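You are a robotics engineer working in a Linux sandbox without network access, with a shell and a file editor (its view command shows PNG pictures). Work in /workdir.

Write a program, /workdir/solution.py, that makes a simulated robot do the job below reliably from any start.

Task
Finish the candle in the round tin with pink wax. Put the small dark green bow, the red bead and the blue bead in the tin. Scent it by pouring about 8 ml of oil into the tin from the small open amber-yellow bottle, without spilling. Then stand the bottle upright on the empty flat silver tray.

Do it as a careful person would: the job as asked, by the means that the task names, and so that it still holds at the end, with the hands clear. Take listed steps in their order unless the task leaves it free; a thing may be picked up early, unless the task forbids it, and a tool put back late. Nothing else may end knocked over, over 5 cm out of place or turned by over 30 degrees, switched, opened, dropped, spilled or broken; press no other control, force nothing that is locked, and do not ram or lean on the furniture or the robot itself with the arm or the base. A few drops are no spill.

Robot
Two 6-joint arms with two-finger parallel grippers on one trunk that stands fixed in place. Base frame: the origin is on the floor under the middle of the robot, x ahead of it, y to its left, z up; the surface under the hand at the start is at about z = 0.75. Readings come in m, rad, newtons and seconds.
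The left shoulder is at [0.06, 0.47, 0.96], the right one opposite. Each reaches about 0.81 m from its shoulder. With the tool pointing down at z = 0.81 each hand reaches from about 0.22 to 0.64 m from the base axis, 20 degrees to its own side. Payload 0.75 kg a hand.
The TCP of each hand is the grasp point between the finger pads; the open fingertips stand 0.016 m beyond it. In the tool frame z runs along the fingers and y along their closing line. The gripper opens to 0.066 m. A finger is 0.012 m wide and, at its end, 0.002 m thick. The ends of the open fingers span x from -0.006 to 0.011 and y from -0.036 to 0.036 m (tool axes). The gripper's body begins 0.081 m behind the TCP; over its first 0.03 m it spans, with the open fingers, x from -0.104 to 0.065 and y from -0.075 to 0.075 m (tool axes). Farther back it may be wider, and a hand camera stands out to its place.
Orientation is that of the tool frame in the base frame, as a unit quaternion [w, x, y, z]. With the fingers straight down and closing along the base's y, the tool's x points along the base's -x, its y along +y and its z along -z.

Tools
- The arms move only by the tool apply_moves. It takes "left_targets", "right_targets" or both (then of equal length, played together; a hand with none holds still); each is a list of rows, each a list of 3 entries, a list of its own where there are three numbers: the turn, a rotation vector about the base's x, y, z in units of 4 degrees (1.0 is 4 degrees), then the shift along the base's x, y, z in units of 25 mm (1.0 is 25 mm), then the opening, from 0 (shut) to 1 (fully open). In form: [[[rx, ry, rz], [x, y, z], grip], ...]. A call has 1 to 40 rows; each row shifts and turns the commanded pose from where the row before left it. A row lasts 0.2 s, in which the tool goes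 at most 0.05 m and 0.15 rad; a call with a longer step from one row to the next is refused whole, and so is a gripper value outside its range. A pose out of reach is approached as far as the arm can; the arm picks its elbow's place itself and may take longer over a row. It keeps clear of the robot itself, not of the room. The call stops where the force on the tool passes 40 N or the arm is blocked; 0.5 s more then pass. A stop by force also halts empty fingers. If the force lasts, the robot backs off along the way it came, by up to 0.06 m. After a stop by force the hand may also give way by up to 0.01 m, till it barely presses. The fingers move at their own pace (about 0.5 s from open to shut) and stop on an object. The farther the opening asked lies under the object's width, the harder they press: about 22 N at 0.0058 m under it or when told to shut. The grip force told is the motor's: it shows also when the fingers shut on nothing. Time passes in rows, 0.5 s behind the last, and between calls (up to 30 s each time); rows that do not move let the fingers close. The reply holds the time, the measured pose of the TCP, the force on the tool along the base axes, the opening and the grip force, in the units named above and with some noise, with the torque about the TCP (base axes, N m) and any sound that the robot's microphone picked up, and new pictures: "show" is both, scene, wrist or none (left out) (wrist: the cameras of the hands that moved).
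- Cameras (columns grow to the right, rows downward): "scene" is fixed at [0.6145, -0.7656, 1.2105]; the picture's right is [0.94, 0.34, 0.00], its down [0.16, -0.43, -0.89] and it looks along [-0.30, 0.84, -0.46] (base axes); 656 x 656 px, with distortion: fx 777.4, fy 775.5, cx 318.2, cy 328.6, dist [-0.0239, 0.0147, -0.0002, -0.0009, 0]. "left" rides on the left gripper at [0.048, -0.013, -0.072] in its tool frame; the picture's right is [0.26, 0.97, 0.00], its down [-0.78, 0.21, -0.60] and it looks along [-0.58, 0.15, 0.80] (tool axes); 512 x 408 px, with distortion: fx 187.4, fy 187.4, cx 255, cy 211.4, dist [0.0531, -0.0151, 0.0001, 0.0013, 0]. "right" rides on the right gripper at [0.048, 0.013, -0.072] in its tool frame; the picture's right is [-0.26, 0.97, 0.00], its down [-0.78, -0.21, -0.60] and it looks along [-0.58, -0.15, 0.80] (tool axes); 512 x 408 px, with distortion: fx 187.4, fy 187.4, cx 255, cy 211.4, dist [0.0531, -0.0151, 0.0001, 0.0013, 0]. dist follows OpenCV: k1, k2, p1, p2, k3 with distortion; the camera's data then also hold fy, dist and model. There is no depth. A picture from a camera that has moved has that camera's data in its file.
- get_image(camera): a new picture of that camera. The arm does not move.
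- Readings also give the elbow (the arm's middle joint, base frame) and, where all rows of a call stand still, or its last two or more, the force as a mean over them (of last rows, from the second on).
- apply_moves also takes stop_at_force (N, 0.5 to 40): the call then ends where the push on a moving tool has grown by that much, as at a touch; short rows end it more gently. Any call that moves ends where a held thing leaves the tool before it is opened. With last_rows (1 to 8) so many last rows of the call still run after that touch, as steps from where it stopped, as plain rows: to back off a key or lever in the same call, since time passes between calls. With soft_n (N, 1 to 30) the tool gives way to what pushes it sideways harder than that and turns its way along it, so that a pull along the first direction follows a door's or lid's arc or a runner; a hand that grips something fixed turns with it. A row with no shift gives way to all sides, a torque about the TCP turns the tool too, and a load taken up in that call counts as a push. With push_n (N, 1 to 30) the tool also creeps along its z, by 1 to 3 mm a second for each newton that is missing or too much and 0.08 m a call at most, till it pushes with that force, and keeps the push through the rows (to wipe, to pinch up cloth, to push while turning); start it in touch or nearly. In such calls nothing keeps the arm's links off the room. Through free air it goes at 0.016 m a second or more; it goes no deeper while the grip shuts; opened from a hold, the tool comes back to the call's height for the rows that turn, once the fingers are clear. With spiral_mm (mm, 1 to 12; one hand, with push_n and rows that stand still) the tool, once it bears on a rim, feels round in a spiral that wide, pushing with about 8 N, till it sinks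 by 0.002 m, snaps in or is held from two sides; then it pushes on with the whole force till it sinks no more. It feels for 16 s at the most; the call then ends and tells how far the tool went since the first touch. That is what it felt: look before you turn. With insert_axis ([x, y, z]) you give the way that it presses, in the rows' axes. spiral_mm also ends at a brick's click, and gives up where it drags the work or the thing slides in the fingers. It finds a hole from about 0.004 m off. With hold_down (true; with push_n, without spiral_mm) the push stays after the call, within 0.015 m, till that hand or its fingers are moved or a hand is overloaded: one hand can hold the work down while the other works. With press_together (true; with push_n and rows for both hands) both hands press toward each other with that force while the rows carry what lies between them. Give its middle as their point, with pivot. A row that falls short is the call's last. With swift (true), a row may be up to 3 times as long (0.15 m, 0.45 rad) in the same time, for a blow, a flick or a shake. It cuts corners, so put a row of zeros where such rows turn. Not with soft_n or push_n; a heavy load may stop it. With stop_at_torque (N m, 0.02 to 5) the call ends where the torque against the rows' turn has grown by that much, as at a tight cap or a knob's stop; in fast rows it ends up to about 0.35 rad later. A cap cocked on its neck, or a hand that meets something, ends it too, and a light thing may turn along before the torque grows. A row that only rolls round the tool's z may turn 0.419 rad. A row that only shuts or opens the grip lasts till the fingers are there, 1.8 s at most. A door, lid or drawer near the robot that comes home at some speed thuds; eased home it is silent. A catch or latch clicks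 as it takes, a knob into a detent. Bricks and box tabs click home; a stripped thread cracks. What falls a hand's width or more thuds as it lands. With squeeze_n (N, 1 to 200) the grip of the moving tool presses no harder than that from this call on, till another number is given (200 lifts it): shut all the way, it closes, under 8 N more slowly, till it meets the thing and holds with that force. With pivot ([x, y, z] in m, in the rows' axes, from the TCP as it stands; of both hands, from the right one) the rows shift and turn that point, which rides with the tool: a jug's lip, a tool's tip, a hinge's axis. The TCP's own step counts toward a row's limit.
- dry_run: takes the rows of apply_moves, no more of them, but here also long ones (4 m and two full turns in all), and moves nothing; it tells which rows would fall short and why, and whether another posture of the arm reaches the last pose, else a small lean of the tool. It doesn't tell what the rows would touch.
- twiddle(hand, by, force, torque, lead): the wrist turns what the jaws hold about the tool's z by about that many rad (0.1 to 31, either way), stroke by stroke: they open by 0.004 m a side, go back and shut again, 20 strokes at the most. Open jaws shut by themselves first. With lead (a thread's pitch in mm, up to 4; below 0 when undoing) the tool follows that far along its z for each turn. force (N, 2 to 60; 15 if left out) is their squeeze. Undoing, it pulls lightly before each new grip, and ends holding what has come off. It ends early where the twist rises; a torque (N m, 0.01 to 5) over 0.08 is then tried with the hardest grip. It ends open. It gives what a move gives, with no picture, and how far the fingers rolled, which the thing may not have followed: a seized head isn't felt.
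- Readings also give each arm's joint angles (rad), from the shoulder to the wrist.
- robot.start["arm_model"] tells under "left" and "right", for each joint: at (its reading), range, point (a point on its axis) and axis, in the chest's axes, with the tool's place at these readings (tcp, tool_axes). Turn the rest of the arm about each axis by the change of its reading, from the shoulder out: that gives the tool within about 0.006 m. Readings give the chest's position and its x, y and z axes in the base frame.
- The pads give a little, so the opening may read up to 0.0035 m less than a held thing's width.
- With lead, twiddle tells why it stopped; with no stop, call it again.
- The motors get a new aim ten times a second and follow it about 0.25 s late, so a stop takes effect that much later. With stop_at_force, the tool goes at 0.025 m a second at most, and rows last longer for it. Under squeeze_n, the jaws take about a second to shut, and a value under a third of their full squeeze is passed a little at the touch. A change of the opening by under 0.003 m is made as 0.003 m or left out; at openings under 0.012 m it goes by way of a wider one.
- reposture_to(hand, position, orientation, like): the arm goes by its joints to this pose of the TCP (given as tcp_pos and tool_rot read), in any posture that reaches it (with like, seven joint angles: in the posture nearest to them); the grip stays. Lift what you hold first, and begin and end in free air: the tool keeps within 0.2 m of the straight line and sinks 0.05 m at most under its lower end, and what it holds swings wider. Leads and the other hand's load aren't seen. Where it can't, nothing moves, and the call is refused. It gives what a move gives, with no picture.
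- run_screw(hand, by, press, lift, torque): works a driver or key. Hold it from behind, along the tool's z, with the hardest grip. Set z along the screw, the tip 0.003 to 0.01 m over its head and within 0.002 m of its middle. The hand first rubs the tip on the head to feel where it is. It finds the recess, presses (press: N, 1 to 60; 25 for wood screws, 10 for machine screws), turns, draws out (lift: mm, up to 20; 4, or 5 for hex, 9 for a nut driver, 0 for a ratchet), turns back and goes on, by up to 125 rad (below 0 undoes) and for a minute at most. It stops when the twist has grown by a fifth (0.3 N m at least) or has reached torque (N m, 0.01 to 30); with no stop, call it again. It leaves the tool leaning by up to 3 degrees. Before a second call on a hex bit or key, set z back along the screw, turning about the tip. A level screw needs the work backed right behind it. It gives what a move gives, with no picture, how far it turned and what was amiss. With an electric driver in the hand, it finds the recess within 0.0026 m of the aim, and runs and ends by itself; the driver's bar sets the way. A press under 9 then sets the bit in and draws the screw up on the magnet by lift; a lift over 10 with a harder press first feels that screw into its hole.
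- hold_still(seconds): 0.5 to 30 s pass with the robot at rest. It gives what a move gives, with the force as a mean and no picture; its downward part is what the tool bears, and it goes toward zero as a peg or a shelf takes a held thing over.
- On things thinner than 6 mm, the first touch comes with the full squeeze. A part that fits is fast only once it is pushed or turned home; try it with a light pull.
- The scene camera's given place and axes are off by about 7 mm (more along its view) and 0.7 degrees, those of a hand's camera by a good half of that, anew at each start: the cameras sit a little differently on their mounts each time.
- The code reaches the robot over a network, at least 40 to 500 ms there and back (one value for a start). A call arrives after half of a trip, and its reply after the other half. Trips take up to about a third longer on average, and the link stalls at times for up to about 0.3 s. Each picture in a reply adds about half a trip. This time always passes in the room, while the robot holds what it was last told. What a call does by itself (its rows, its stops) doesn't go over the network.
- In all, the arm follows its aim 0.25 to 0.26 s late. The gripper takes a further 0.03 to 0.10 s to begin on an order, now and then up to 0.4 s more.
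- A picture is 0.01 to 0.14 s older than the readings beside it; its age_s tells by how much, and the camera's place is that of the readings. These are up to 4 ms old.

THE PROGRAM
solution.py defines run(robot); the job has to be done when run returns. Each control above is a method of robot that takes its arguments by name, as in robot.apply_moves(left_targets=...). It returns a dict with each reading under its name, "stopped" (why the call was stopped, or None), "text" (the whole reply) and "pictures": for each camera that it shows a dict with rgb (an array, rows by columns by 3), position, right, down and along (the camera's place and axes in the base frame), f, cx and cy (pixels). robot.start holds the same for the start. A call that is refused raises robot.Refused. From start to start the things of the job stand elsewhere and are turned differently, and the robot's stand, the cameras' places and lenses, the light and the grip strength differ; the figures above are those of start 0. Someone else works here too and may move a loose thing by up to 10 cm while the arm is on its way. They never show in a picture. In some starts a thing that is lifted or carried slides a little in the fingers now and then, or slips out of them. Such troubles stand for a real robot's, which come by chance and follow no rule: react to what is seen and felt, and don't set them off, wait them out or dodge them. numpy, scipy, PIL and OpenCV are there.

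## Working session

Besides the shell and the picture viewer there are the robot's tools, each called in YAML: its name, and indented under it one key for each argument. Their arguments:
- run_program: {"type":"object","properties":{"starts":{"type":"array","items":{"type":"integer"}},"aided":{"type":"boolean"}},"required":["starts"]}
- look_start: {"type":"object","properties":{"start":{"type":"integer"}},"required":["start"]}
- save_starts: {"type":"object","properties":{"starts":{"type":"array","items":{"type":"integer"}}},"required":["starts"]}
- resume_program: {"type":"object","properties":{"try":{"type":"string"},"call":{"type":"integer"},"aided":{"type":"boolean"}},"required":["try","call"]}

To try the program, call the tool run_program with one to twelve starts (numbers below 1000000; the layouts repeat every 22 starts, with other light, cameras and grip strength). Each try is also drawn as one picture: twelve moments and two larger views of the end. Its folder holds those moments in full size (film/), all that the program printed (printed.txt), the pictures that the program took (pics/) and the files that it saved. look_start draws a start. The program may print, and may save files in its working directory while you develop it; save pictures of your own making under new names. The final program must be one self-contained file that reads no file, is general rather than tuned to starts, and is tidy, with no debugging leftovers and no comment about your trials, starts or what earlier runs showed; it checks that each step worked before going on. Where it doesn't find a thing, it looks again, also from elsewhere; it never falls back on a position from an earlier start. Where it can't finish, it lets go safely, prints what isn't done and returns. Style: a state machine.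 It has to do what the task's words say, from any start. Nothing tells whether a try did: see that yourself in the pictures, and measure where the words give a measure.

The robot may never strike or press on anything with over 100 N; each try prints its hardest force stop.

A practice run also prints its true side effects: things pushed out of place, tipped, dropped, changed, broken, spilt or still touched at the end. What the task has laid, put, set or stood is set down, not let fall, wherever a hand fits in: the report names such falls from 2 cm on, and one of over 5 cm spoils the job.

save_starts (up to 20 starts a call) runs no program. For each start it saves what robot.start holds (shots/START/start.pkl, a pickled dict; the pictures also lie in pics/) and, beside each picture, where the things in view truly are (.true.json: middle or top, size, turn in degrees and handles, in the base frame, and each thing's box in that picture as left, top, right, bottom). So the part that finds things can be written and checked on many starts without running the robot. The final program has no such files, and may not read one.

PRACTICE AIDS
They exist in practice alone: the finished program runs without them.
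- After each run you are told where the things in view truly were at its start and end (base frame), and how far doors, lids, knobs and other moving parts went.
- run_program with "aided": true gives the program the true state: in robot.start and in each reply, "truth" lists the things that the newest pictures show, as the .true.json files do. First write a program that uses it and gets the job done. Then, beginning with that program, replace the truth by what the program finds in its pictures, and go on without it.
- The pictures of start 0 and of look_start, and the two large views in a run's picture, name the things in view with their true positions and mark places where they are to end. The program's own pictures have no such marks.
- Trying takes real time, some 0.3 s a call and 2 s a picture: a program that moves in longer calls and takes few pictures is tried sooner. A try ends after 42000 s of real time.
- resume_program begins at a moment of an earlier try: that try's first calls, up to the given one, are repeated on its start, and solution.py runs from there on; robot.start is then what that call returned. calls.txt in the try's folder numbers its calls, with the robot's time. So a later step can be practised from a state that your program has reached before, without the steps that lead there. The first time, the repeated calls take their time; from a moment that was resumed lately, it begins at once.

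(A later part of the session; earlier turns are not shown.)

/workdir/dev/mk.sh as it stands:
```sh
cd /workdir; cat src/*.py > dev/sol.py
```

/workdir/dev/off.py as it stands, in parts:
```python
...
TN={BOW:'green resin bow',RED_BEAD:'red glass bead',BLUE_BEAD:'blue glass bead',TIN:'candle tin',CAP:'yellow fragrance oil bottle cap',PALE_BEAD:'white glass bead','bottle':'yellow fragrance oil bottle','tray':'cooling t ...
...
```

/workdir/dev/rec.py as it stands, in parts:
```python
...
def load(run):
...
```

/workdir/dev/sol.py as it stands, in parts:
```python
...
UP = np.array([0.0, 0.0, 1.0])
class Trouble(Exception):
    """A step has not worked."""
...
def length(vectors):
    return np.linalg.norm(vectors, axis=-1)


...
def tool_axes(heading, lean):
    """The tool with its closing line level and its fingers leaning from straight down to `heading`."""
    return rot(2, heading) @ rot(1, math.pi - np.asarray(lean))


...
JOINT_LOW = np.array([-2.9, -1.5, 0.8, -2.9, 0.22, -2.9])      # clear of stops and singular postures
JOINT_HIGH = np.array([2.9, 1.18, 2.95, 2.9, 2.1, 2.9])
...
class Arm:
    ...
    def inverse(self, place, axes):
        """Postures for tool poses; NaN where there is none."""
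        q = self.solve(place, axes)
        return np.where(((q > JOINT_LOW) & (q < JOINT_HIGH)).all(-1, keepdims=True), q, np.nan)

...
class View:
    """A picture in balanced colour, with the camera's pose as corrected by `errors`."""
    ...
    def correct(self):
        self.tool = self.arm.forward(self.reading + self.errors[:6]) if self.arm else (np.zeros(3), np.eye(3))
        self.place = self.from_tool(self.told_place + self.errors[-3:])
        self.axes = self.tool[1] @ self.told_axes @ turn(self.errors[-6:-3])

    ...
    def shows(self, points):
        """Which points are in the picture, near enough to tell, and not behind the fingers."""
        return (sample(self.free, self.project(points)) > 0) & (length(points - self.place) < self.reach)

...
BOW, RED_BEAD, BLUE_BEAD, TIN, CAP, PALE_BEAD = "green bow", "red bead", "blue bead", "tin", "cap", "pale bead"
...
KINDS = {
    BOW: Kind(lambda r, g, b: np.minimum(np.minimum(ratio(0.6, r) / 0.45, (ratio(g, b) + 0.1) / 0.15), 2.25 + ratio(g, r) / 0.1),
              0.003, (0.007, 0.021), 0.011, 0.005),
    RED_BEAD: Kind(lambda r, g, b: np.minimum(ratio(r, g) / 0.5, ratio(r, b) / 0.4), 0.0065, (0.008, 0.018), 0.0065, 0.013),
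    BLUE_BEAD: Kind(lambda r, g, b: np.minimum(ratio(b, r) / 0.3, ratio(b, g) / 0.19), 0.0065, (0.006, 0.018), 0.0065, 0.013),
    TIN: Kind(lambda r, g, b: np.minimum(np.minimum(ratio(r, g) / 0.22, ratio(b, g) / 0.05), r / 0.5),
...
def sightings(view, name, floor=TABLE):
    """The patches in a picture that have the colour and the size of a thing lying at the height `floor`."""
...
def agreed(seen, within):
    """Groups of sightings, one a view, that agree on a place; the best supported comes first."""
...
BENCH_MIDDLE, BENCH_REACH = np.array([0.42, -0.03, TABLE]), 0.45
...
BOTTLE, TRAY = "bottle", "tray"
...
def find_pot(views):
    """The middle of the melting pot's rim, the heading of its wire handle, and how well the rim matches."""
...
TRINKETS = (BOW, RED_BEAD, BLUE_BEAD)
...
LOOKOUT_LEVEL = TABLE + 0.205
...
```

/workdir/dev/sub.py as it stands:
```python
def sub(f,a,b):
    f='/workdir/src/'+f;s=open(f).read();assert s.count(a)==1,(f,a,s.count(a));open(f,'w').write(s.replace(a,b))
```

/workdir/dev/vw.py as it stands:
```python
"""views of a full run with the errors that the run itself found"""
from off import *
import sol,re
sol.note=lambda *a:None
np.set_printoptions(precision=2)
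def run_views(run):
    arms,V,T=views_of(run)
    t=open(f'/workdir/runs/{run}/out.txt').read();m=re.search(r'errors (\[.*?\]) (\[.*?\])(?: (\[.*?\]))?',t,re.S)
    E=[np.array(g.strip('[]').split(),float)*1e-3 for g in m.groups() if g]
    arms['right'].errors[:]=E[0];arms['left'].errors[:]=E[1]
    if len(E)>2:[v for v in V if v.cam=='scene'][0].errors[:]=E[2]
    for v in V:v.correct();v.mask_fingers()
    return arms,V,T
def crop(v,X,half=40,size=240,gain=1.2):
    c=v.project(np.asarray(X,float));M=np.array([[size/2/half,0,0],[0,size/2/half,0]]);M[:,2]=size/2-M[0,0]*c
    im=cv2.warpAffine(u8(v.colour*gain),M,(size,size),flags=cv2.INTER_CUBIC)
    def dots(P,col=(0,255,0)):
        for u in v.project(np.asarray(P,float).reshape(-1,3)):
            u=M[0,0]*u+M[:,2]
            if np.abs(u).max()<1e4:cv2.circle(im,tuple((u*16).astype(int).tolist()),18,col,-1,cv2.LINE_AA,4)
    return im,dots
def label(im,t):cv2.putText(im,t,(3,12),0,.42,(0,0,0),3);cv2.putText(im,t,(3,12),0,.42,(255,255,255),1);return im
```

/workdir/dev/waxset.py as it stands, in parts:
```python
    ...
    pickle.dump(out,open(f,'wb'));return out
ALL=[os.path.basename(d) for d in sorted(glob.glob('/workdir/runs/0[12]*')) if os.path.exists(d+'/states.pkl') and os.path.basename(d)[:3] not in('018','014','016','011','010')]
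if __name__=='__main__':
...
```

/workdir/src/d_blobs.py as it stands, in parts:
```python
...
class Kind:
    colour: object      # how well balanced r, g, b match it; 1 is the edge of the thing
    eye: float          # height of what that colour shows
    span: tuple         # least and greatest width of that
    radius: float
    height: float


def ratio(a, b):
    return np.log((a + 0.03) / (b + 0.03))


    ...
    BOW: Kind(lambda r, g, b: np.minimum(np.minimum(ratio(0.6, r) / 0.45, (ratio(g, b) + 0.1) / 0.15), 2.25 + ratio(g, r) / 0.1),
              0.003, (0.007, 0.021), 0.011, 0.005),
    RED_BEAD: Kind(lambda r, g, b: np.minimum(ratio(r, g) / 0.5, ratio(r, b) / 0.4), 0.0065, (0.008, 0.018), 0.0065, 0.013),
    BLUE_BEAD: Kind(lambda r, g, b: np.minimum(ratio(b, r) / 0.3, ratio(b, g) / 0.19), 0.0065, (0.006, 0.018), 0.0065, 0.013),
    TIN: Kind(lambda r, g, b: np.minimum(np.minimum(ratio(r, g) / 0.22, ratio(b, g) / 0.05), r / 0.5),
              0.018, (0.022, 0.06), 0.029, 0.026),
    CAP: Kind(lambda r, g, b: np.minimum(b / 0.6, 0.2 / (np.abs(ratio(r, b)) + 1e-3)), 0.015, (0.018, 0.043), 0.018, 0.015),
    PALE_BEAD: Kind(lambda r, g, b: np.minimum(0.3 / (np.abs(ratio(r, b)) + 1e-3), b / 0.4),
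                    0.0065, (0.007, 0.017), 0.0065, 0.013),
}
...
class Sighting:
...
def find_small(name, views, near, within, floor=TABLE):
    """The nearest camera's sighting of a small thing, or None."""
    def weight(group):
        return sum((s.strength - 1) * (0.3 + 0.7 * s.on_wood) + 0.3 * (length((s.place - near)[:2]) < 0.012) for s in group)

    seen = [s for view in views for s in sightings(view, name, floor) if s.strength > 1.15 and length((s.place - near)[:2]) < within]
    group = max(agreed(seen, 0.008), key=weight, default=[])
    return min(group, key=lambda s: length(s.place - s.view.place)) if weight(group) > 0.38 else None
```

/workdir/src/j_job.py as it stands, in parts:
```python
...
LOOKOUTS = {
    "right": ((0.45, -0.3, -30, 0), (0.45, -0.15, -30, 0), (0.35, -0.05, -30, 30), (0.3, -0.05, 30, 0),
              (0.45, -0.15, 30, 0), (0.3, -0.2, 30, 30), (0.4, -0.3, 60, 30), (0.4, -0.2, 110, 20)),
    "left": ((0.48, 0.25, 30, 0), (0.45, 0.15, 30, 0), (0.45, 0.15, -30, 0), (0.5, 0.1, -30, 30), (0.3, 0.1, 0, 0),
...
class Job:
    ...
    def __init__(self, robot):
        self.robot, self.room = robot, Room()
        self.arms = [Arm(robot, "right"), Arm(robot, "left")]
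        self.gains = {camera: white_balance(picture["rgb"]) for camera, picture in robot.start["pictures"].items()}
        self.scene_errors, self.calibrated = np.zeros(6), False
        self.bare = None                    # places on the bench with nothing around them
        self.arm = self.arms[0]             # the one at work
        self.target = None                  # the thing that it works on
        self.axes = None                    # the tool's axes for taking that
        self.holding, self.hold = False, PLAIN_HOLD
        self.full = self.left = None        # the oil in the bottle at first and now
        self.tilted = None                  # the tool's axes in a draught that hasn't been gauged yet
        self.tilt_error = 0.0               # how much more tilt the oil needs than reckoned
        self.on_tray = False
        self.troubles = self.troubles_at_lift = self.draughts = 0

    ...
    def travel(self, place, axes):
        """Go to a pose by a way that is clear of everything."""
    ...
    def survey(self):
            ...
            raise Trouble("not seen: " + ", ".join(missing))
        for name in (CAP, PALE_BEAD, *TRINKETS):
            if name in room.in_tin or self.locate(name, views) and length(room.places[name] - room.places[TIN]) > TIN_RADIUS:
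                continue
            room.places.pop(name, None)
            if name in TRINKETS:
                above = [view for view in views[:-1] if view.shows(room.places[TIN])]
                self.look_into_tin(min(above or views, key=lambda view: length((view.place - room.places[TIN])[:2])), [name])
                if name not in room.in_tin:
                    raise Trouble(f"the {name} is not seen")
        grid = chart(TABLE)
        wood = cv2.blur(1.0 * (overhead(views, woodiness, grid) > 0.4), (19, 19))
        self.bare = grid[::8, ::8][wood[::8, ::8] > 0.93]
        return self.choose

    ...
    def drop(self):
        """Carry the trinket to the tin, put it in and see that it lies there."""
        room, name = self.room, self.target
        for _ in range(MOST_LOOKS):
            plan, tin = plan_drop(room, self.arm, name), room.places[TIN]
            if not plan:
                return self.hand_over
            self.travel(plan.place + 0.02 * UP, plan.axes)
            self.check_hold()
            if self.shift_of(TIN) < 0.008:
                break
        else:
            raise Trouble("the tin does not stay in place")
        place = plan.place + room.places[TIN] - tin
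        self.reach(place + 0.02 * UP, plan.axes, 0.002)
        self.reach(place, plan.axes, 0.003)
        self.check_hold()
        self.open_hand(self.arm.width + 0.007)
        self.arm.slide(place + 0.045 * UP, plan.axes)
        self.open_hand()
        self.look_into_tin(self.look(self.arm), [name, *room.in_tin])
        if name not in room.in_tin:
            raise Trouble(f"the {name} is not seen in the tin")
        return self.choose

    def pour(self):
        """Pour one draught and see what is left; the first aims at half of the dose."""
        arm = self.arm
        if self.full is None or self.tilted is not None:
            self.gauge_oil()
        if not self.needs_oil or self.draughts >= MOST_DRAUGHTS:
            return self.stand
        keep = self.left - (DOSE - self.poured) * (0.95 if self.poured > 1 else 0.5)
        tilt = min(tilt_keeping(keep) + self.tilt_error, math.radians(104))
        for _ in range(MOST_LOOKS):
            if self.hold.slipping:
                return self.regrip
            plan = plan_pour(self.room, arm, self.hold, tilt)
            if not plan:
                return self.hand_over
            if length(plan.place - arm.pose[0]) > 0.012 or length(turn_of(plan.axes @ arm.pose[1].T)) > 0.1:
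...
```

View /workdir/viz/wax.png

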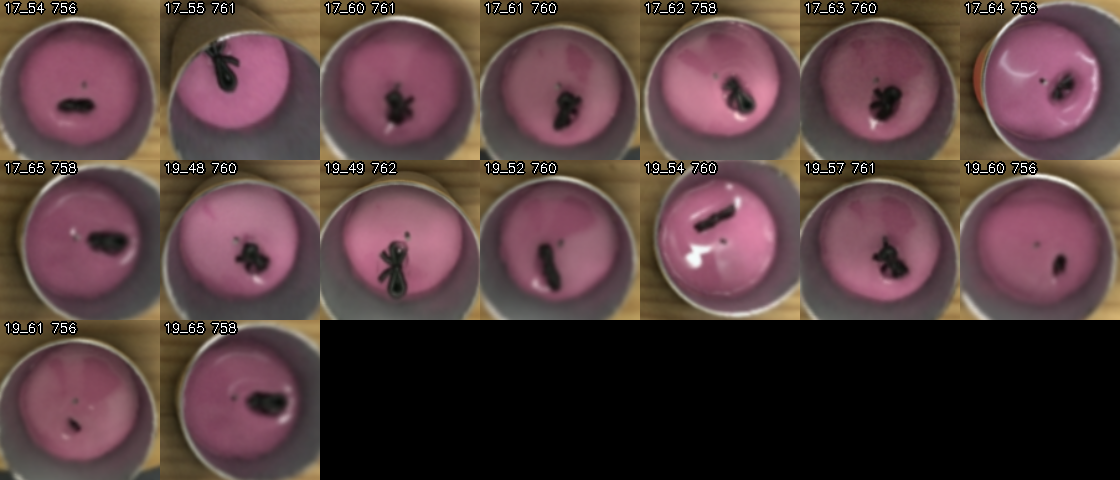

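```bash
cd /workdir/dev; cat > bowfalse.py <<'E'
from vw import *
import sys
runs=[os.path.basename(d) for d in sorted(glob.glob('/workdir/runs/01[23579]*'))]
seen_s=set()
for run in runs[::-1]:
    s=int(run.split('start')[1])
    if s in seen_s:continue
    seen_s.add(s)
    f=f'cache/sv_{run}.pkl'
    try:arms,V,T=run_views(run)
    except Exception as e:print(run,repr(e));continue
    V=[v for v in V if v.tag.startswith('survey')][:17]
    line=run
    for name in TRINKETS:
        S=[x for v in V for x in sightings(v,name) if x.strength>1.15 and length((x.place-BENCH_MIDDLE)[:2])<BENCH_REACH]
        G=agreed(S,.008);w=lambda g:sum((x.strength-1)*(.3+.7*x.on_wood) for x in g)
        tr=[g for g in G if length((g[0].place-T[name])[:2])<.02];fa=[g for g in G if g not in tr]
        t=max(tr,key=w,default=[]);f=max(fa,key=w,default=[])
        line+=' | %s n%d w%.1f s%.1f-%.1f; false n%d w%.2f s%.2f %s'%(name[:3],len(t),w(t),min([x.strength for x in t]+[9]),max([x.strength for x in t]+[0]),len(f),w(f),max([x.strength for x in f]+[0]),(f[0].place[:2]*1e3).round().astype(int) if f and w(f)>.3 else '')
    print(line,flush=True)
E
timeout 570 python3 bowfalse.py
```

```text
019_start65 | gre n8 w8.1 s1.8-2.2; false n3 w0.72 s1.41 [614  38] | red n11 w8.9 s1.5-2.2; false n2 w0.20 s1.34  | blu n6 w3.8 s1.5-2.1; false n5 w0.62 s1.28 [616  18]
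019_start61 | gre n5 w6.0 s1.7-2.5; false n2 w0.56 s1.35 [ 577 -286] | red n8 w6.7 s1.4-2.1; false n2 w0.16 s1.28  | blu n3 w1.9 s1.5-1.9; false n3 w0.28 s1.20 
019_start60 | gre n11 w8.9 s1.3-2.1; false n4 w0.57 s1.40 [585  32] | red n13 w10.7 s1.6-2.2; false n2 w0.22 s1.37  | blu n13 w5.5 s1.3-2.4; false n4 w0.44 s1.28 [576   1]
019_start57 | gre n4 w4.6 s1.8-2.3; false n2 w0.60 s1.57 [622 -26] | red n9 w8.8 s1.8-2.2; false n1 w0.22 s1.72  | blu n10 w6.6 s1.5-1.8; false n1 w0.05 s1.18 
019_start54 | gre n9 w6.9 s1.2-2.0; false n2 w0.62 s1.41 [459 104] | red n6 w5.4 s1.7-2.2; false n1 w0.09 s1.26  | blu n9 w6.0 s1.5-2.1; false n3 w0.28 s1.21 
019_start52 | gre n3 w2.8 s1.7-2.3; false n5 w1.31 s1.45 [619  -9] | red n8 w7.7 s1.7-2.3; false n2 w0.23 s1.38  | blu n3 w0.9 s1.6-2.2; false n4 w0.48 s1.28 [626 -36]
019_start49 | gre n7 w8.4 s1.6-2.5; false n1 w0.41 s1.56 [377 350] | red n11 w10.8 s1.7-2.1; false n1 w0.25 s1.84  | blu n10 w6.7 s1.5-2.0; false n0 w0.00 s0.00 
019_start48 | gre n11 w8.6 s1.3-2.1; false n4 w1.12 s1.61 [588  29] | red n8 w7.6 s1.8-2.2; false n1 w0.27 s1.88  | blu n8 w6.2 s1.6-1.9; false n0 w0.00 s0.00 
017_start64 | gre n9 w6.1 s1.3-2.0; false n4 w0.93 s1.41 [669  21] | red n10 w9.6 s1.7-2.1; false n0 w0.00 s0.00  | blu n9 w7.5 s1.6-2.1; false n0 w0.00 s0.00 
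017_start63 | gre n9 w9.1 s1.6-2.4; false n3 w0.47 s1.32 [673 323] | red n9 w8.6 s1.7-2.3; false n1 w0.26 s1.85  | blu n5 w1.9 s1.2-1.9; false n2 w0.23 s1.23 
017_start62 | gre n6 w6.0 s1.4-2.3; false n2 w0.44 s1.40 [626  35] | red n7 w5.3 s1.5-2.3; false n1 w0.12 s1.32  | blu n12 w9.7 s1.5-2.2; false n3 w0.27 s1.20 
017_start55 | gre n11 w9.2 s1.3-2.1; false n2 w0.54 s1.55 [ 626 -322] | red n7 w6.6 s1.6-2.2; false n0 w0.00 s0.00  | blu n13 w12.3 s1.6-2.1; false n5 w0.46 s1.22 [629  63]
015_start59 | gre n1 w0.9 s1.9-1.9; false n3 w0.89 s1.44 [581  77] | red n13 w11.3 s1.6-2.1; false n0 w0.00 s0.00  | blu n8 w6.4 s1.4-2.0; false n1 w0.11 s1.20 
015_start58 | gre n8 w8.6 s1.8-2.3; false n5 w1.14 s1.48 [623 -19] | red n8 w8.0 s1.6-2.2; false n1 w0.22 s1.74  | blu n5 w3.4 s1.5-1.9; false n4 w0.41 s1.26 [627 -47]
015_start56 | gre n6 w5.5 s1.7-2.3; false n1 w0.29 s1.39  | red n8 w8.4 s1.7-2.2; false n2 w0.20 s1.39  | blu n12 w10.1 s1.6-2.2; false n1 w0.12 s1.41 
015_start53 | gre n10 w9.4 s1.7-2.3; false n2 w0.39 s1.26 [435 -85] | red n10 w7.9 s1.3-2.0; false n1 w0.07 s1.19  | blu n9 w6.8 s1.5-1.9; false n1 w0.09 s1.16 
013_start51 | gre n10 w9.8 s1.6-2.3; false n3 w0.60 s1.37 [620  -1] | red n12 w10.1 s1.5-2.2; false n0 w0.00 s0.00  | blu n11 w10.8 s1.4-2.5; false n3 w0.35 s1.27 [623  55]
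013_start50 | gre n12 w9.5 s1.2-2.1; false n3 w0.60 s1.50 [574  70] | red n8 w7.7 s1.5-2.2; false n1 w0.08 s1.24  | blu n10 w9.9 s1.6-2.3; false n3 w0.28 s1.19 
013_start47 | gre n9 w6.6 s1.2-2.1; false n3 w0.79 s1.37 [594  20] | red n8 w7.4 s1.6-2.1; false n2 w0.22 s1.36  | blu n4 w2.2 s1.2-1.9; false n0 w0.00 s0.00 
013_start46 | gre n6 w6.3 s1.8-2.3; false n5 w1.13 s1.41 [622  37] | red n10 w9.9 s1.8-2.1; false n1 w0.11 s1.32  | blu n10 w7.8 s1.6-2.1; false n5 w0.54 s1.24 [631   8]
012_start45 | gre n6 w7.3 s1.8-2.6; false n1 w0.33 s1.45 [329 371] | red n6 w5.2 s1.7-2.1; false n2 w0.19 s1.32  | blu n4 w1.7 s1.3-1.5; false n0 w0.00 s0.00 
012_start44 | gre n7 w6.7 s1.5-2.3; false n2 w0.57 s1.52 [615 -17] | red n8 w7.5 s1.7-2.1; false n2 w0.19 s1.30  | blu n6 w3.9 s1.4-1.8; false n4 w0.40 s1.22 [619 -37]
```

```bash
cd /workdir/dev; cat > svcache.py <<'E'
from vw import *
runs=[os.path.basename(d) for d in sorted(glob.glob('/workdir/runs/0[12]*')) if os.path.exists(d+'/out.txt') and os.path.basename(d)[:3] not in('010','011','014','016')]
for run in runs:
    f=f'cache/sv_{run}.pkl'
    if os.path.exists(f):continue
    try:arms,V,T=run_views(run)
    except Exception as e:print(run,repr(e));continue
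    V=[v for v in V if v.tag.startswith('survey')][:17]
    pot=find_pot(V)[0]
    pickle.dump(dict(T=T,pot=pot,S={name:[(i,x.place,x.on_wood,x.strength,length(x.place-v.place)) for i,v in enumerate(V) for x in sightings(v,name)] for name in KINDS}),open(f,'wb'))
E
timeout 570 python3 svcache.py; cat > svev.py <<'E'
from vw import *
from types import SimpleNamespace as N
VV=[object() for _ in range(17)]
F={'old':lambda x:(x.strength-1)*(.3+.7*x.on_wood),'sq':lambda x:(x.strength-1.15)**2*(.3+.7*x.on_wood),'sq2':lambda x:(x.strength-1.15)**2*(.15+.85*x.on_wood**2)}
for name in (*TRINKETS,CAP,PALE_BEAD):
  R={k:[] for k in F};runs=[]
  for f in sorted(glob.glob('cache/sv_*.pkl')):
    d=pickle.load(open(f,'rb'));T=d['T'];runs.append(f[9:-4])
    if name not in T:continue
    S=[N(view=VV[i],place=p,on_wood=w,strength=s) for i,p,w,s,_ in d['S'][name] if s>1.15 and length((p-BENCH_MIDDLE)[:2])<BENCH_REACH and (len(sys.argv)<2 or length((p-d['pot'])[:2])>.1)]
    G=agreed(S,.008);tr=[g for g in G if length((g[0].place-T[name])[:2])<.02];fa=[g for g in G if not any(g is t for t in tr)]
    for k,fn in F.items():
        w=lambda g:sum(map(fn,g));b=max(fa,key=w,default=[])
        R[k].append((w(max(tr,key=w,default=[])),w(b),*((b[0].place[:2],) if b else ((0,0),))[0]))
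  for k in F:
    r=np.array(R[k]);np.set_printoptions(precision=2)
    print(name,k,'true low',np.sort(r[:,0])[:4],[runs[i] for i in np.argsort(r[:,0])[:2]],'false high',np.sort(r[:,1])[-4:],r[r[:,1].argmax(),2:],'ratio',np.sort(r[:,0]/(r[:,1]+1e-3))[:3])
E
python3 svev.py; echo; python3 svev.py pot
```

```text
green bow old true low [0.92 0.92 2.76 2.8 ] ['015_start59', '018_start59'] false high [1.18 1.26 1.28 1.31] [ 0.62 -0.01] ratio [1.03 1.04 2.13]
green bow sq true low [0.59 0.59 2.04 2.05] ['015_start59', '018_start59'] false high [0.24 0.24 0.24 0.24] [0.59 0.03] ratio [5.58 5.95 8.55]
green bow sq2 true low [0.59 0.59 2.04 2.05] ['015_start59', '018_start59'] false high [0.14 0.15 0.15 0.16] [0.32 0.37] ratio [ 6.3   6.72 16.22]
red bead old true low [5.01 5.19 5.3  5.4 ] ['018_start45', '012_start45'] false high [0.25 0.25 0.26 0.27] [0.66 0.06] ratio [25.83 27.56 28.45]
red bead sq true low [2.96 3.17 3.53 3.56] ['018_start45', '012_start45'] false high [0.14 0.14 0.15 0.16] [0.66 0.06] ratio [32.13 40.59 45.  ]
red bead sq2 true low [2.93 2.96 3.01 3.17] ['017_start62', '018_start45'] false high [0.07 0.07 0.07 0.08] [0.66 0.06] ratio [63.88 80.65 89.32]
blue bead old true low [0.93 0.93 1.66 1.69] ['015_start52', '019_start52'] false high [0.53 0.54 0.57 0.62] [0.62 0.02] ratio [1.64 1.93 6.11]
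blue bead sq true low [0.32 0.32 0.6  0.62] ['018_start45', '012_start45'] false high [0.02 0.02 0.02 0.02] [0.62 0.02] ratio [31.67 33.7  65.85]
blue bead sq2 true low [0.26 0.27 0.31 0.31] ['019_start52', '015_start52'] false high [0.01 0.01 0.01 0.01] [0.62 0.02] ratio [ 29.25  30.33 132.94]
cap old true low [2.86 3.35 3.45 3.53] ['013_start51', '012_start45'] false high [0.32 0.35 0.45 0.46] [ 0.43 -0.11] ratio [ 7.25  8.07 12.46]
cap sq true low [0.46 0.58 0.61 0.72] ['013_start51', '012_start45'] false high [0.07 0.07 0.09 0.09] [ 0.42 -0.08] ratio [ 7.84 10.96 11.02]
cap sq2 true low [0.46 0.58 0.61 0.69] ['013_start51', '012_start45'] false high [0.04 0.04 0.05 0.09] [ 0.42 -0.08] ratio [15.16 15.37 19.14]
pale bead old true low [1.83 1.96 2.09 2.1 ] ['017_start61', '019_start61'] false high [1.01 1.06 1.15 1.28] [0.74 0.27] ratio [3.36 4.26 4.85]
pale bead sq true low [0.07 0.09 0.17 0.17] ['017_start61', '019_start61'] false high [0.2  0.24 0.8  0.88] [0.38 0.07] ratio [1.33 1.55 1.68]
pale bead sq2 true low [0.07 0.09 0.17 0.17] ['017_start61', '019_start61'] false high [0.17 0.24 0.7  0.82] [0.38 0.07] ratio [1.4  2.09 2.15]

green bow old true low [0.92 0.92 2.76 2.8 ] ['015_start59', '018_start59'] false high [0.89 0.89 1.02 1.12] [0.59 0.03] ratio [1.03 1.04 7.07]
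green bow sq true low [0.59 0.59 2.04 2.05] ['015_start59', '018_start59'] false high [0.19 0.21 0.24 0.24] [0.59 0.03] ratio [ 5.58  5.95 23.3 ]
green bow sq2 true low [0.59 0.59 2.04 2.05] ['015_start59', '018_start59'] false high [0.14 0.15 0.15 0.16] [0.32 0.37] ratio [ 6.3   6.72 36.16]
red bead old true low [5.01 5.19 5.3  5.4 ] ['018_start45', '012_start45'] false high [0.22 0.22 0.22 0.23] [0.71 0.26] ratio [25.83 27.56 32.97]
red bead sq true low [2.96 3.17 3.53 3.56] ['018_start45', '012_start45'] false high [0.02 0.02 0.02 0.02] [0.7  0.26] ratio [221.08 224.46 227.52]
red bead sq2 true low [2.93 2.96 3.01 3.17] ['017_start62', '018_start45'] false high [0.01 0.01 0.01 0.01] [0.7  0.26] ratio [471.92 482.44 486.32]
blue bead old true low [0.93 0.93 1.66 1.69] ['015_start52', '019_start52'] false high [0.53 0.53 0.54 0.57] [ 0.63 -0.04] ratio [1.64 2.78 6.82]
blue bead sq true low [0.32 0.32 0.6  0.62] ['018_start45', '012_start45'] false high [0.02 0.02 0.02 0.02] [0.62 0.02] ratio [31.67 69.76 78.35]
blue bead sq2 true low [0.26 0.27 0.31 0.31] ['019_start52', '015_start52'] false high [0.01 0.01 0.01 0.01] [0.62 0.02] ratio [ 29.25  59.28 136.91]
cap old true low [2.86 3.35 3.45 3.53] ['013_start51', '012_start45'] false high [0.32 0.32 0.45 0.46] [ 0.43 -0.11] ratio [ 7.25 12.46 14.39]
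cap sq true low [0.46 0.58 0.61 0.72] ['013_start51', '012_start45'] false high [0.06 0.06 0.09 0.09] [ 0.42 -0.08] ratio [11.31 15.16 16.14]
cap sq2 true low [0.46 0.58 0.61 0.69] ['013_start51', '012_start45'] false high [0.03 0.03 0.05 0.09] [ 0.42 -0.08] ratio [15.16 19.14 30.97]
pale bead old true low [1.83 1.96 2.09 2.1 ] ['017_start61', '019_start61'] false high [1.01 1.06 1.15 1.28] [0.74 0.27] ratio [3.36 4.26 4.85]
pale bead sq true low [0.07 0.09 0.17 0.17] ['017_start61', '019_start61'] false high [0.2  0.24 0.8  0.88] [0.38 0.07] ratio [1.33 1.55 1.68]
pale bead sq2 true low [0.07 0.09 0.17 0.17] ['017_start61', '019_start61'] false high [0.17 0.24 0.7  0.82] [0.38 0.07] ratio [1.4  2.09 2.15]
```

```bash
cd /workdir/dev; cat > /tmp/b.py <<'E'
from vw import *
for run,name in (('015_start59',BOW),('019_start52',BOW),('019_start52',BLUE_BEAD),('019_start61',BLUE_BEAD)):
    arms,V,T=run_views(run);V=[v for v in V if v.tag.startswith('survey')][:17];print(run,T[name]*1e3)
    ims=[]
    for i,v in enumerate(V):
        if v.shows(T[name]):
            s=[x for x in sightings(v,name) if length(x.place-T[name])<.02]
            ims.append(label(crop(v,T[name],25,150)[0],'%d d%.2f %s'%(i,length(v.place-T[name]),[round(float(x.strength),1) for x in s])))
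    globals().setdefault('rows',[]).append(np.hstack((ims+[0*ims[0]]*9)[:9]))
cv2.imwrite('/workdir/viz/b.png',np.vstack(rows))
E
PYTHONPATH=. python3 /tmp/b.py
```

```text
Traceback (most recent call last):
  File "/tmp/b.py", line 1, in <module>
    from vw import *
  File "/workdir/dev/vw.py", line 2, in <module>
    from off import *
  File "/workdir/dev/off.py", line 2, in <module>
    from sol import *
  File "/workdir/dev/sol.py", line 8, in <module>
    import cv2
ModuleNotFoundError: No module named 'cv2'
```

View /workdir/viz/b.png

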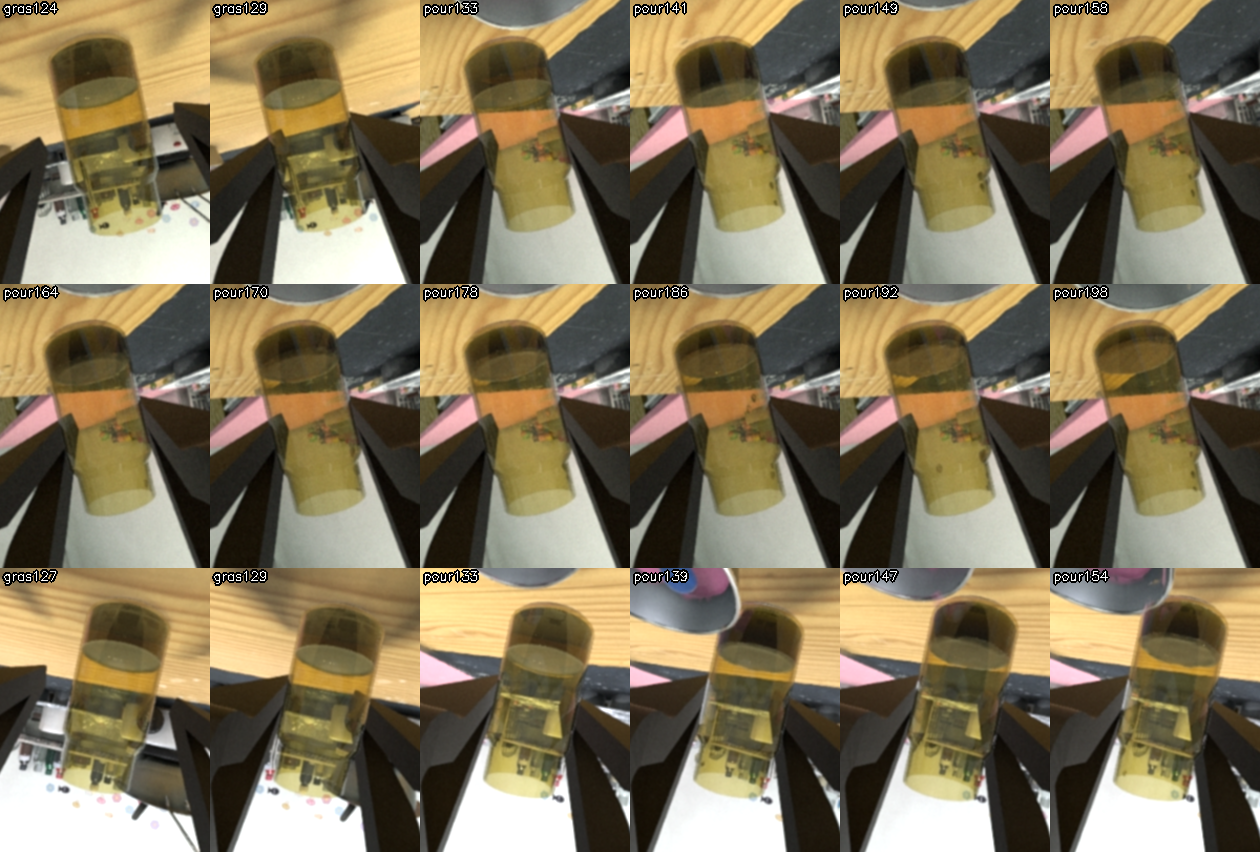

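```bash
cd /workdir/dev; cp /tmp/b.py b1.py; python3 b1.py
```

```text
015_start59 [ 619. -225.  752.]
019_start52 [ 415. -360.  752.]
019_start52 [ 640. -288.  757.]
019_start61 [ 574. -286.  757.]
```

View /workdir/viz/b.png

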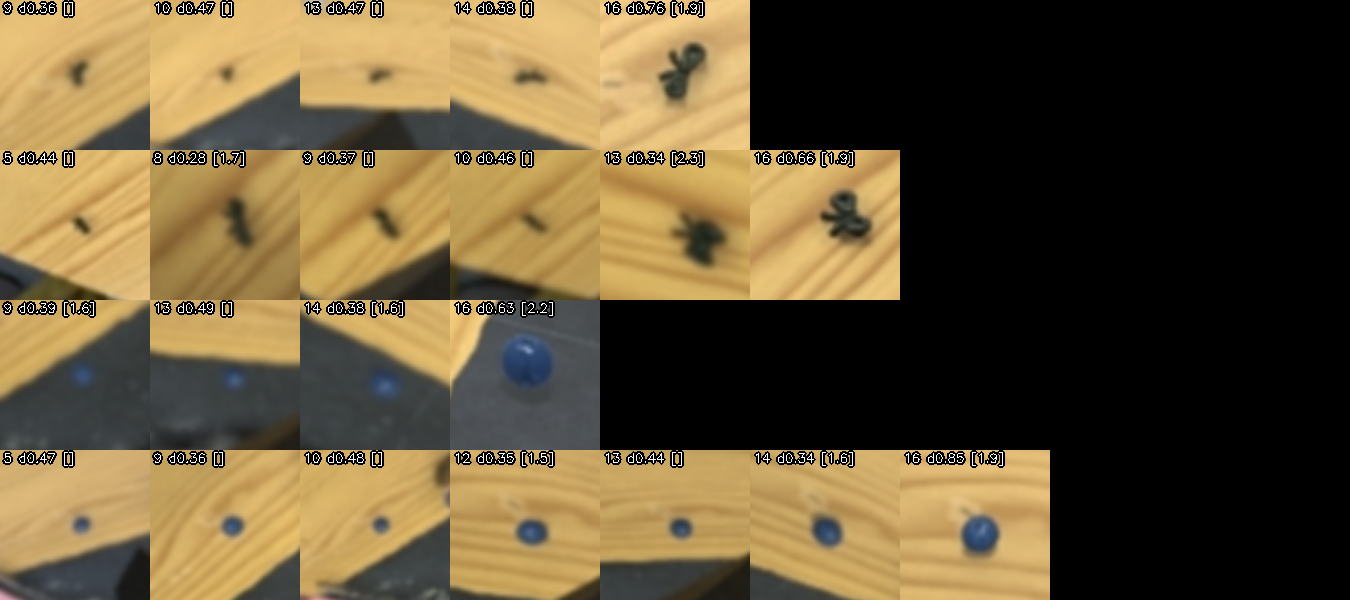

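```bash
cd /workdir/dev; cat > cov.py <<'E'
from vw import *
import copy
arms,V,T=run_views('019_start52');V=[v for v in V if v.tag.startswith('survey')][:16]
xs=np.arange(.25,.69,.03);ys=np.arange(-.45,.4,.03)
P=np.array([[(x,y,.755) for y in ys] for x in xs])
def good(v):
    d=length(P-v.place);loc=(P-v.place)@v.axes
    return v.shows(P)&(d<.32)&(loc[...,2]/d>.55)
C=sum(good(v)*1 for v in V)
print('     ',' '.join('%3d'%round(y*100) for y in ys))
for x,r in zip(xs,C):print('%.2f '%x,' '.join('%3d'%c for c in r))
def at(side,x,y,h,l):
    v=copy.copy([v for v in V if v.cam==side][0]);a=arms[side];q=a.inverse(np.array([x,y,LOOKOUT_LEVEL]),tool_axes(math.radians(h),math.radians(l)))
    if np.isnan(q).any() or np.minimum(q-JOINT_LOW,JOINT_HIGH-q).min()<.2:return None
    v.reading=q-a.errors[:6];v.correct();return v
W=(length(P[...,:2])<.72)&(P[...,1]<.1)&~((P[...,0]>.56)&(P[...,1]>-.06))
for _ in range(3):
  best=[]
  for x in np.arange(.3,.62,.05):
    for y in np.arange(-.45,0.1,.05):
      for h in range(-90,121,30):
        for l in (0,15,30):
            v=at('right',x,y,h,l)
            if v:best.append(((good(v)*W*.35**C).sum(),x,y,h,l))
  b=max(best);print(np.round(b,2));C=C+good(at('right',*b[1:]))
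  if _==1:
    for x,r in zip(xs,C):print('%.2f '%x,' '.join('%3d'%c for c in r))
E
python3 cov.py
```

```text
      -45 -42 -39 -36 -33 -30 -27 -24 -21 -18 -15 -12  -9  -6  -3   0   3   6   9  12  15  18  21  24  27  30  33  36  39
0.25    0   0   0   0   0   0   0   2   2   3   3   1   2   3   4   3   3   3   3   2   2   2   1   1   0   0   0   0   0
0.28    0   0   0   1   0   0   0   2   4   5   4   2   2   4   5   4   3   3   3   2   2   2   1   1   0   0   0   0   0
0.31    0   0   1   1   1   0   0   3   5   6   6   5   4   5   4   4   4   3   3   2   2   1   2   2   0   0   1   0   0
0.34    0   1   1   1   1   1   0   3   5   7   7   5   7   5   5   4   4   4   3   2   3   2   2   1   1   1   1   1   0
0.37    0   1   1   1   2   2   3   3   5   7   8   7   6   6   4   6   4   4   3   4   3   3   1   1   2   1   1   1   0
0.40    0   1   1   1   2   2   5   5   5   6   7   7   6   6   6   5   3   3   4   4   3   2   2   3   3   1   1   1   0
0.43    0   1   1   1   1   3   4   5   6   4   3   5   5   5   5   5   2   3   3   3   2   3   3   3   3   2   1   1   1
0.46    0   1   1   1   2   3   4   4   5   5   3   3   4   5   5   5   5   3   3   2   3   3   3   3   3   2   1   1   1
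0.49    0   1   1   2   2   3   3   4   5   4   4   3   3   3   3   5   5   3   3   3   3   3   3   3   3   2   1   1   0
0.52    0   0   2   2   2   2   3   4   4   4   4   4   2   3   2   3   4   4   4   4   3   3   3   3   2   1   1   1   0
0.55    0   0   1   2   2   2   0   2   3   4   4   3   2   1   2   2   2   2   4   4   4   4   3   2   1   1   1   0   0
0.58    0   0   0   0   1   1   0   0   1   1   1   0   0   1   0   1   1   1   2   2   2   2   2   2   1   1   0   0   0
0.61    0   0   0   0   0   0   0   0   0   0   0   0   0   0   0   0   1   1   1   1   1   1   1   0   0   0   0   0   0
0.64    0   0   0   0   0   0   0   0   0   0   0   0   0   0   0   0   0   0   0   0   0   0   0   0   0   0   0   0   0
0.67    0   0   0   0   0   0   0   0   0   0   0   0   0   0   0   0   0   0   0   0   0   0   0   0   0   0   0   0   0
[ 32.98   0.4   -0.4  -90.     0.  ]
[30.63  0.55 -0.2   0.   30.  ]
0.25    0   0   1   1   1   0   0   2   2   3   3   1   2   3   4   3   3   3   3   2   2   2   1   1   0   0   0   0   0
0.28    1   1   1   2   1   1   1   2   4   5   4   2   2   4   5   4   3   3   3   2   2   2   1   1   0   0   0   0   0
0.31    1   1   2   2   2   1   0   3   5   6   6   5   4   5   4   4   4   3   3   2   2   1   2   2   0   0   1   0   0
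0.34    1   2   2   2   2   2   0   3   5   7   7   5   7   5   5   4   4   4   3   2   3   2   2   1   1   1   1   1   0
0.37    1   2   2   2   3   3   3   3   5   7   8   7   6   6   4   6   4   4   3   4   3   3   1   1   2   1   1   1   0
0.40    1   2   2   2   3   3   5   5   5   6   7   7   6   6   6   5   3   3   4   4   3   2   2   3   3   1   1   1   0
0.43    1   2   2   2   2   3   4   5   6   4   3   5   5   5   5   5   2   3   3   3   2   3   3   3   3   2   1   1   1
0.46    1   2   2   2   3   3   4   4   5   5   3   3   4   5   5   5   5   3   3   2   3   3   3   3   3   2   1   1   1
0.49    1   2   2   3   3   3   3   4   5   4   4   3   3   3   3   5   5   3   3   3   3   3   3   3   3   2   1   1   0
0.52    1   1   3   3   3   2   3   4   4   4   4   4   2   3   2   3   4   4   4   4   3   3   3   3   2   1   1   1   0
0.55    1   1   2   4   3   3   1   3   3   4   4   3   2   1   2   2   2   2   4   4   4   4   3   2   1   1   1   0   0
0.58    0   0   0   2   2   2   1   1   2   2   2   1   0   1   0   1   1   1   2   2   2   2   2   2   1   1   0   0   0
0.61    0   0   0   0   1   1   1   1   1   1   1   1   1   1   1   0   1   1   1   1   1   1   1   0   0   0   0   0   0
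0.64    0   0   0   0   0   1   1   1   1   1   1   1   1   1   0   0   0   0   0   0   0   0   0   0   0   0   0   0   0
0.67    0   0   0   0   0   0   0   1   1   1   1   1   0   0   0   0   0   0   0   0   0   0   0   0   0   0   0   0   0
[ 13.92   0.35  -0.35 -90.     0.  ]
```

```bash
cd /workdir/dev; cat > tinmove.py <<'E'
from vw import *
for d in sorted(glob.glob('/workdir/runs/%s_*'%sys.argv[1])):
    run=os.path.basename(d);L=load(run);last=None;out=[];lasti=0
    for i,e in enumerate(L):
        t={t['name']:t for t in e['r'].get('truth') or []}
        n=t.get(TN[TIN]);b=t.get(TN[BOTTLE],{})
        if not n:continue
        c=np.r_[np.array(n['centre'])*1e3,n.get('turn',n.get('yaw',0)) or 0]
        if last is not None and (length((c-last)[:2])>1.5 or abs(c[3]-last[3])>2.5):out.append('%d-%d %s d%s bt%s'%(lasti,i,e['tag'][:9],(c-last)[[0,1,3]].round().astype(int).tolist(),b.get('tilt')))
        last=c;lasti=i
    print(run,out,flush=True)
print(n)
E
python3 tinmove.py '01[579]'
```

```text
015_start52 ['75-76 drop:red  d[2, 0, 1] bt0', '144-145 pour:bott d[1, 5, -10] bt88']
015_start53 []
015_start54 []
015_start55 ['84-85 drop:red  d[-1, -2, -1] bt0', '248-249 pour:bott d[0, 0, 3] bt4']
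015_start56 []
015_start57 ['133-134 pour:bott d[3, -2, -7] bt88']
015_start58 ['98-99 drop:blue d[-3, 2, -10] bt0']
015_start59 []
017_start54 []
017_start55 ['59-60 drop:gree d[-3, -3, 1] bt0']
017_start60 ['299-300 pour:bott d[1, -1, -3] bt88', '300-301 pour:bott d[3, 0, -9] bt88', '303-304 pour:bott d[0, 1, 3] bt1']
017_start61 ['56-57 drop:gree d[2, 0, 1] bt0']
017_start62 []
017_start63 []
017_start64 ['141-142 pour:bott d[3, 1, 5] bt89']
017_start65 []
019_start48 ['146-147 pour:bott d[3, 2, 7] bt86']
019_start49 []
019_start52 []
019_start54 ['190-191 pour:bott d[-4, 10, 23] bt87', '191-192 pour:bott d[2, 2, 9] bt87']
019_start57 ['138-139 pour:bott d[-2, 3, -6] bt3']
019_start60 ['170-171 pour:bott d[1, -1, 3] bt4']
019_start61 []
019_start65 []
{'name': 'candle tin', 'centre': [0.495, -0.099, 0.763], 'size': [0.058, 0.056, 0.026], 'yaw': -44.0, 'tilt': 0, 'foot_top_z': [0.75, 0.776]}
```

```bash
cd /workdir/dev; cat > b2.py <<'E'
from vw import *
ims=[]
for run,c in (('019_start54',192),('019_start48',148),('017_start60',301)):
    L=load(run)
    for i in range(c,c+3):
        p=L[i]['r']['pictures'].get('scene')
        if p:
            t={t['name']:t for t in L[i]['r']['truth']};v=View(p,np.ones(3)/255,np.zeros(6))
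            ims.append(label(crop(v,np.array(t[TN[TIN]]['centre'])+[0,0,.04],110,440,1)[0],run+' %d'%i));break
    for i in range(c-4,c+2):
        r=L[i]['r'];s='left' if 'left_targets' in L[i]['kw'] else 'right'
        print(run,i,L[i]['name'],r.get(s+'_ft_force'),r.get('sounds'),[l for l in r['text'].split('\n') if 'sound' in l or 'hear' in l])
cv2.imwrite('/workdir/viz/b.png',np.hstack(ims))
E
python3 b2.py
```

```text
019_start54 188 apply_moves [8.7, -23.4, -9.8] None []
019_start54 189 apply_moves [-0.2, 1.1, -9.0] None []
019_start54 190 apply_moves [2.6, -8.4, -7.7] None []
019_start54 191 apply_moves [0.2, -3.5, -6.5] None []
019_start54 192 apply_moves [-0.3, 0.3, -5.6] None []
019_start54 193 get_image None None []
019_start48 144 apply_moves [14.2, 15.2, -9.9] None []
019_start48 145 apply_moves [5.6, 6.8, -9.8] None []
019_start48 146 apply_moves [5.2, 4.4, -8.9] None []
019_start48 147 apply_moves [3.7, 3.7, -8.3] None []
019_start48 148 get_image None None []
019_start48 149 apply_moves [6.6, 5.1, -5.9] None []
017_start60 297 apply_moves [12.2, -13.4, -7.9] None []
017_start60 298 apply_moves [5.8, -9.5, -8.9] None []
017_start60 299 apply_moves [7.4, -8.2, -8.2] None []
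017_start60 300 apply_moves [10.6, -13.8, -8.4] None []
017_start60 301 apply_moves [8.7, -11.0, -8.3] None []
017_start60 302 get_image None None []
```

View /workdir/viz/b.png

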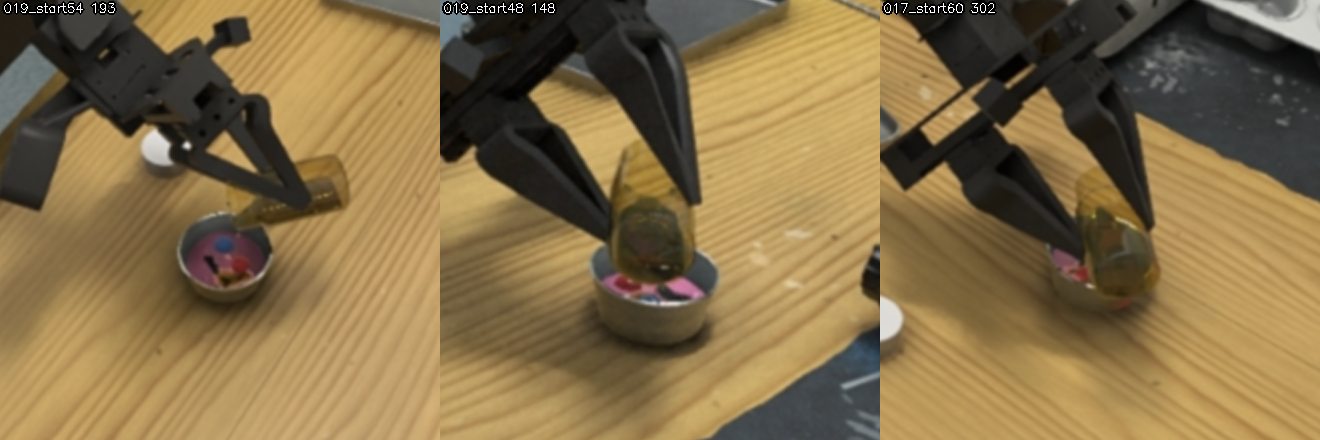

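```bash
cd /workdir/dev; cat > ed.py <<'E'
from sub import sub
sub('d_blobs.py','''    eye: float          # height of what that colour shows
''','''    sure: float         # the match in a good view of it
    eye: float          # height of what that colour shows
''')
sub('d_blobs.py','''              0.003, (0.007, 0.021), 0.011, 0.005),''','''              2.0, 0.003, (0.007, 0.021), 0.011, 0.005),''')
sub('d_blobs.py','''ratio(r, b) / 0.4), 0.0065, (0.008''','''ratio(r, b) / 0.4), 1.9, 0.0065, (0.008''')
sub('d_blobs.py','''ratio(b, g) / 0.19), 0.0065, (0.006''','''ratio(b, g) / 0.19), 1.6, 0.0065, (0.006''')
sub('d_blobs.py','''              0.018, (0.022, 0.06)''','''              1.5, 0.018, (0.022, 0.06)''')
sub('d_blobs.py','''+ 1e-3)), 0.015, (0.018, 0.043)''','''+ 1e-3)), 1.3, 0.015, (0.018, 0.043)''')
sub('d_blobs.py','''                    0.0065, (0.007, 0.017)''','''                    1.25, 0.0065, (0.007, 0.017)''')
sub('d_blobs.py','''        return sum((s.strength - 1) * (0.3 + 0.7 * s.on_wood) + 0.3 * (length((s.place - near)[:2]) < 0.012) for s in group)
''','''        return sum(min(1, (s.strength - 1.15) / (KINDS[name].sure - 1.15)) ** 2 * (0.3 + 0.7 * s.on_wood)
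                   + 0.39 * (length((s.place - near)[:2]) < 0.012) for s in group)
''')
sub('d_blobs.py','if weight(group) > 0.38 else None','if weight(group) > 0.4 else None')
sub('j_job.py','''    "right": ((0.45, -0.3, -30, 0), (0.45, -0.15, -30, 0), (0.35, -0.05, -30, 30), (0.3, -0.05, 30, 0),
              (0.45, -0.15, 30, 0), (0.3, -0.2, 30, 30), (0.4, -0.3, 60, 30), (0.4, -0.2, 110, 20)),''',
'''    "right": ((0.4, -0.4, -90, 0), (0.45, -0.3, -30, 0), (0.55, -0.2, 0, 30), (0.45, -0.15, -30, 0), (0.35, -0.05, -30, 30),
              (0.3, -0.05, 30, 0), (0.45, -0.15, 30, 0), (0.3, -0.2, 30, 30), (0.4, -0.3, 60, 30), (0.4, -0.2, 110, 20)),''')
sub('j_job.py','''        self.on_tray = False
        self.troubles =''','''        self.may_be_sunk = False            # the bow has been at the tin, where it can sink out of sight
        self.on_tray = False
        self.troubles =''')
sub('j_job.py','''                if name not in room.in_tin:
                    raise Trouble(f"the {name} is not seen")
''','''                if name == BOW and self.may_be_sunk:
                    room.in_tin.setdefault(name, np.zeros(3))
                if name not in room.in_tin:
                    raise Trouble(f"the {name} is not seen")
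''')
sub('j_job.py','''                return self.hand_over
            self.travel(plan.place + 0.02 * UP, plan.axes)
''','''                return self.hand_over
            self.may_be_sunk = name == BOW
            self.travel(plan.place + 0.02 * UP, plan.axes)
''')
sub('j_job.py','(0.95 if self.poured > 1 else 0.5)','(1 if self.poured > 1 else 0.5)')
E
python3 ed.py; sh mk.sh; cat > svev2.py <<'E'
from vw import *
from types import SimpleNamespace as N
VV=[object() for _ in range(19)]
for name in (*TRINKETS,CAP,PALE_BEAD):
  R=[];runs=[];one=[]
  fn=lambda s:min(1, (s.strength - 1.15) / (KINDS[name].sure - 1.15)) ** 2 * (0.3 + 0.7 * s.on_wood)
  for f in sorted(glob.glob('cache/sv_*.pkl')):
    d=pickle.load(open(f,'rb'));T=d['T'];runs.append(f[9:-4])
    S=[N(view=VV[i],i=i,place=p,on_wood=w,strength=s,d=dd) for i,p,w,s,dd in d['S'][name] if s>1.15 and length((p-BENCH_MIDDLE)[:2])<BENCH_REACH]
    G=agreed(S,.008);tr=[g for g in G if length((g[0].place-T[name])[:2])<.02];fa=[g for g in G if not any(g is t for t in tr)]
    w=lambda g:sum(map(fn,g));b=max(fa,key=w,default=[])
    R.append((w(max(tr,key=w,default=[])),w(b),*((b[0].place[:2],) if b else ((0,0),))[0]))
    one+=[fn(s) for g in tr for s in g if s.i==16]
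  r=np.array(R);np.set_printoptions(precision=2)
  print(name,'true low',np.sort(r[:,0])[:4],'false high',np.sort(r[:,1])[-4:],r[r[:,1].argmax(),2:],'ratio',np.sort(r[:,0]/(r[:,1]+1e-3))[:3],'scene only',len(one),np.sort(one)[:6])
E
python3 svev2.py; grep -hE "(see|SEEN) (green bow|red bead|blue bead) (left|right|scene).*moved \[" ../runs/01[579]*/out.txt | awk '{print $2,$4,$NF}' | sort -k1,2 -k3n | awk '{k=$1" "$2; if(c[k]++<6) s[k]=s[k]" "$3} END{for(k in s)print k,c[k],s[k]}'
```

```text
green bow true low [0.82 0.82 1.97 2.06] false high [0.33 0.33 0.33 0.33] [0.59 0.03] ratio [5.59 5.97 6.12] scene only 44 [0.5  0.5  0.52 0.54 0.56 0.56]
red bead true low [4.57 4.62 4.73 4.95] false high [0.25 0.25 0.26 0.29] [0.66 0.06] ratio [25.2  30.12 32.01] scene only 42 [0.66 0.66 0.87 0.87 1.   1.  ]
blue bead true low [1.07 1.12 1.57 1.59] false high [0.09 0.1  0.12 0.12] [0.62 0.02] ratio [11.65 13.22 37.89] scene only 44 [0.43 0.43 0.43 0.43 0.67 0.67]
cap true low [6.17 6.2  6.41 6.99] false high [0.69 1.   1.04 1.34] [ 0.43 -0.11] ratio [ 6.1   6.13 10.11] scene only 44 [0.06 0.06 0.87 0.87 0.87 0.87]
pale bead true low [5.04 6.14 6.21 6.24] false high [2.3  2.43 2.5  3.  ] [0.74 0.27] ratio [3.  3.7 4.4] scene only 44 [0.13 0.13 0.21 0.24 0.44 0.44]
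red scene 76  1.77 1.78 1.78 1.79 1.79 1.95
green scene 31  1.44 1.75 1.76 1.76 1.81 1.81
red right 69  1.99 2.03 2.07 2.07 2.09 2.09
blue scene 126  1.61 1.61 1.63 1.65 1.66 1.67
green right 90  1.32 1.69 1.71 1.74 1.74 1.79
blue right 75  1.79 1.81 1.82 1.84 1.84 1.85
```

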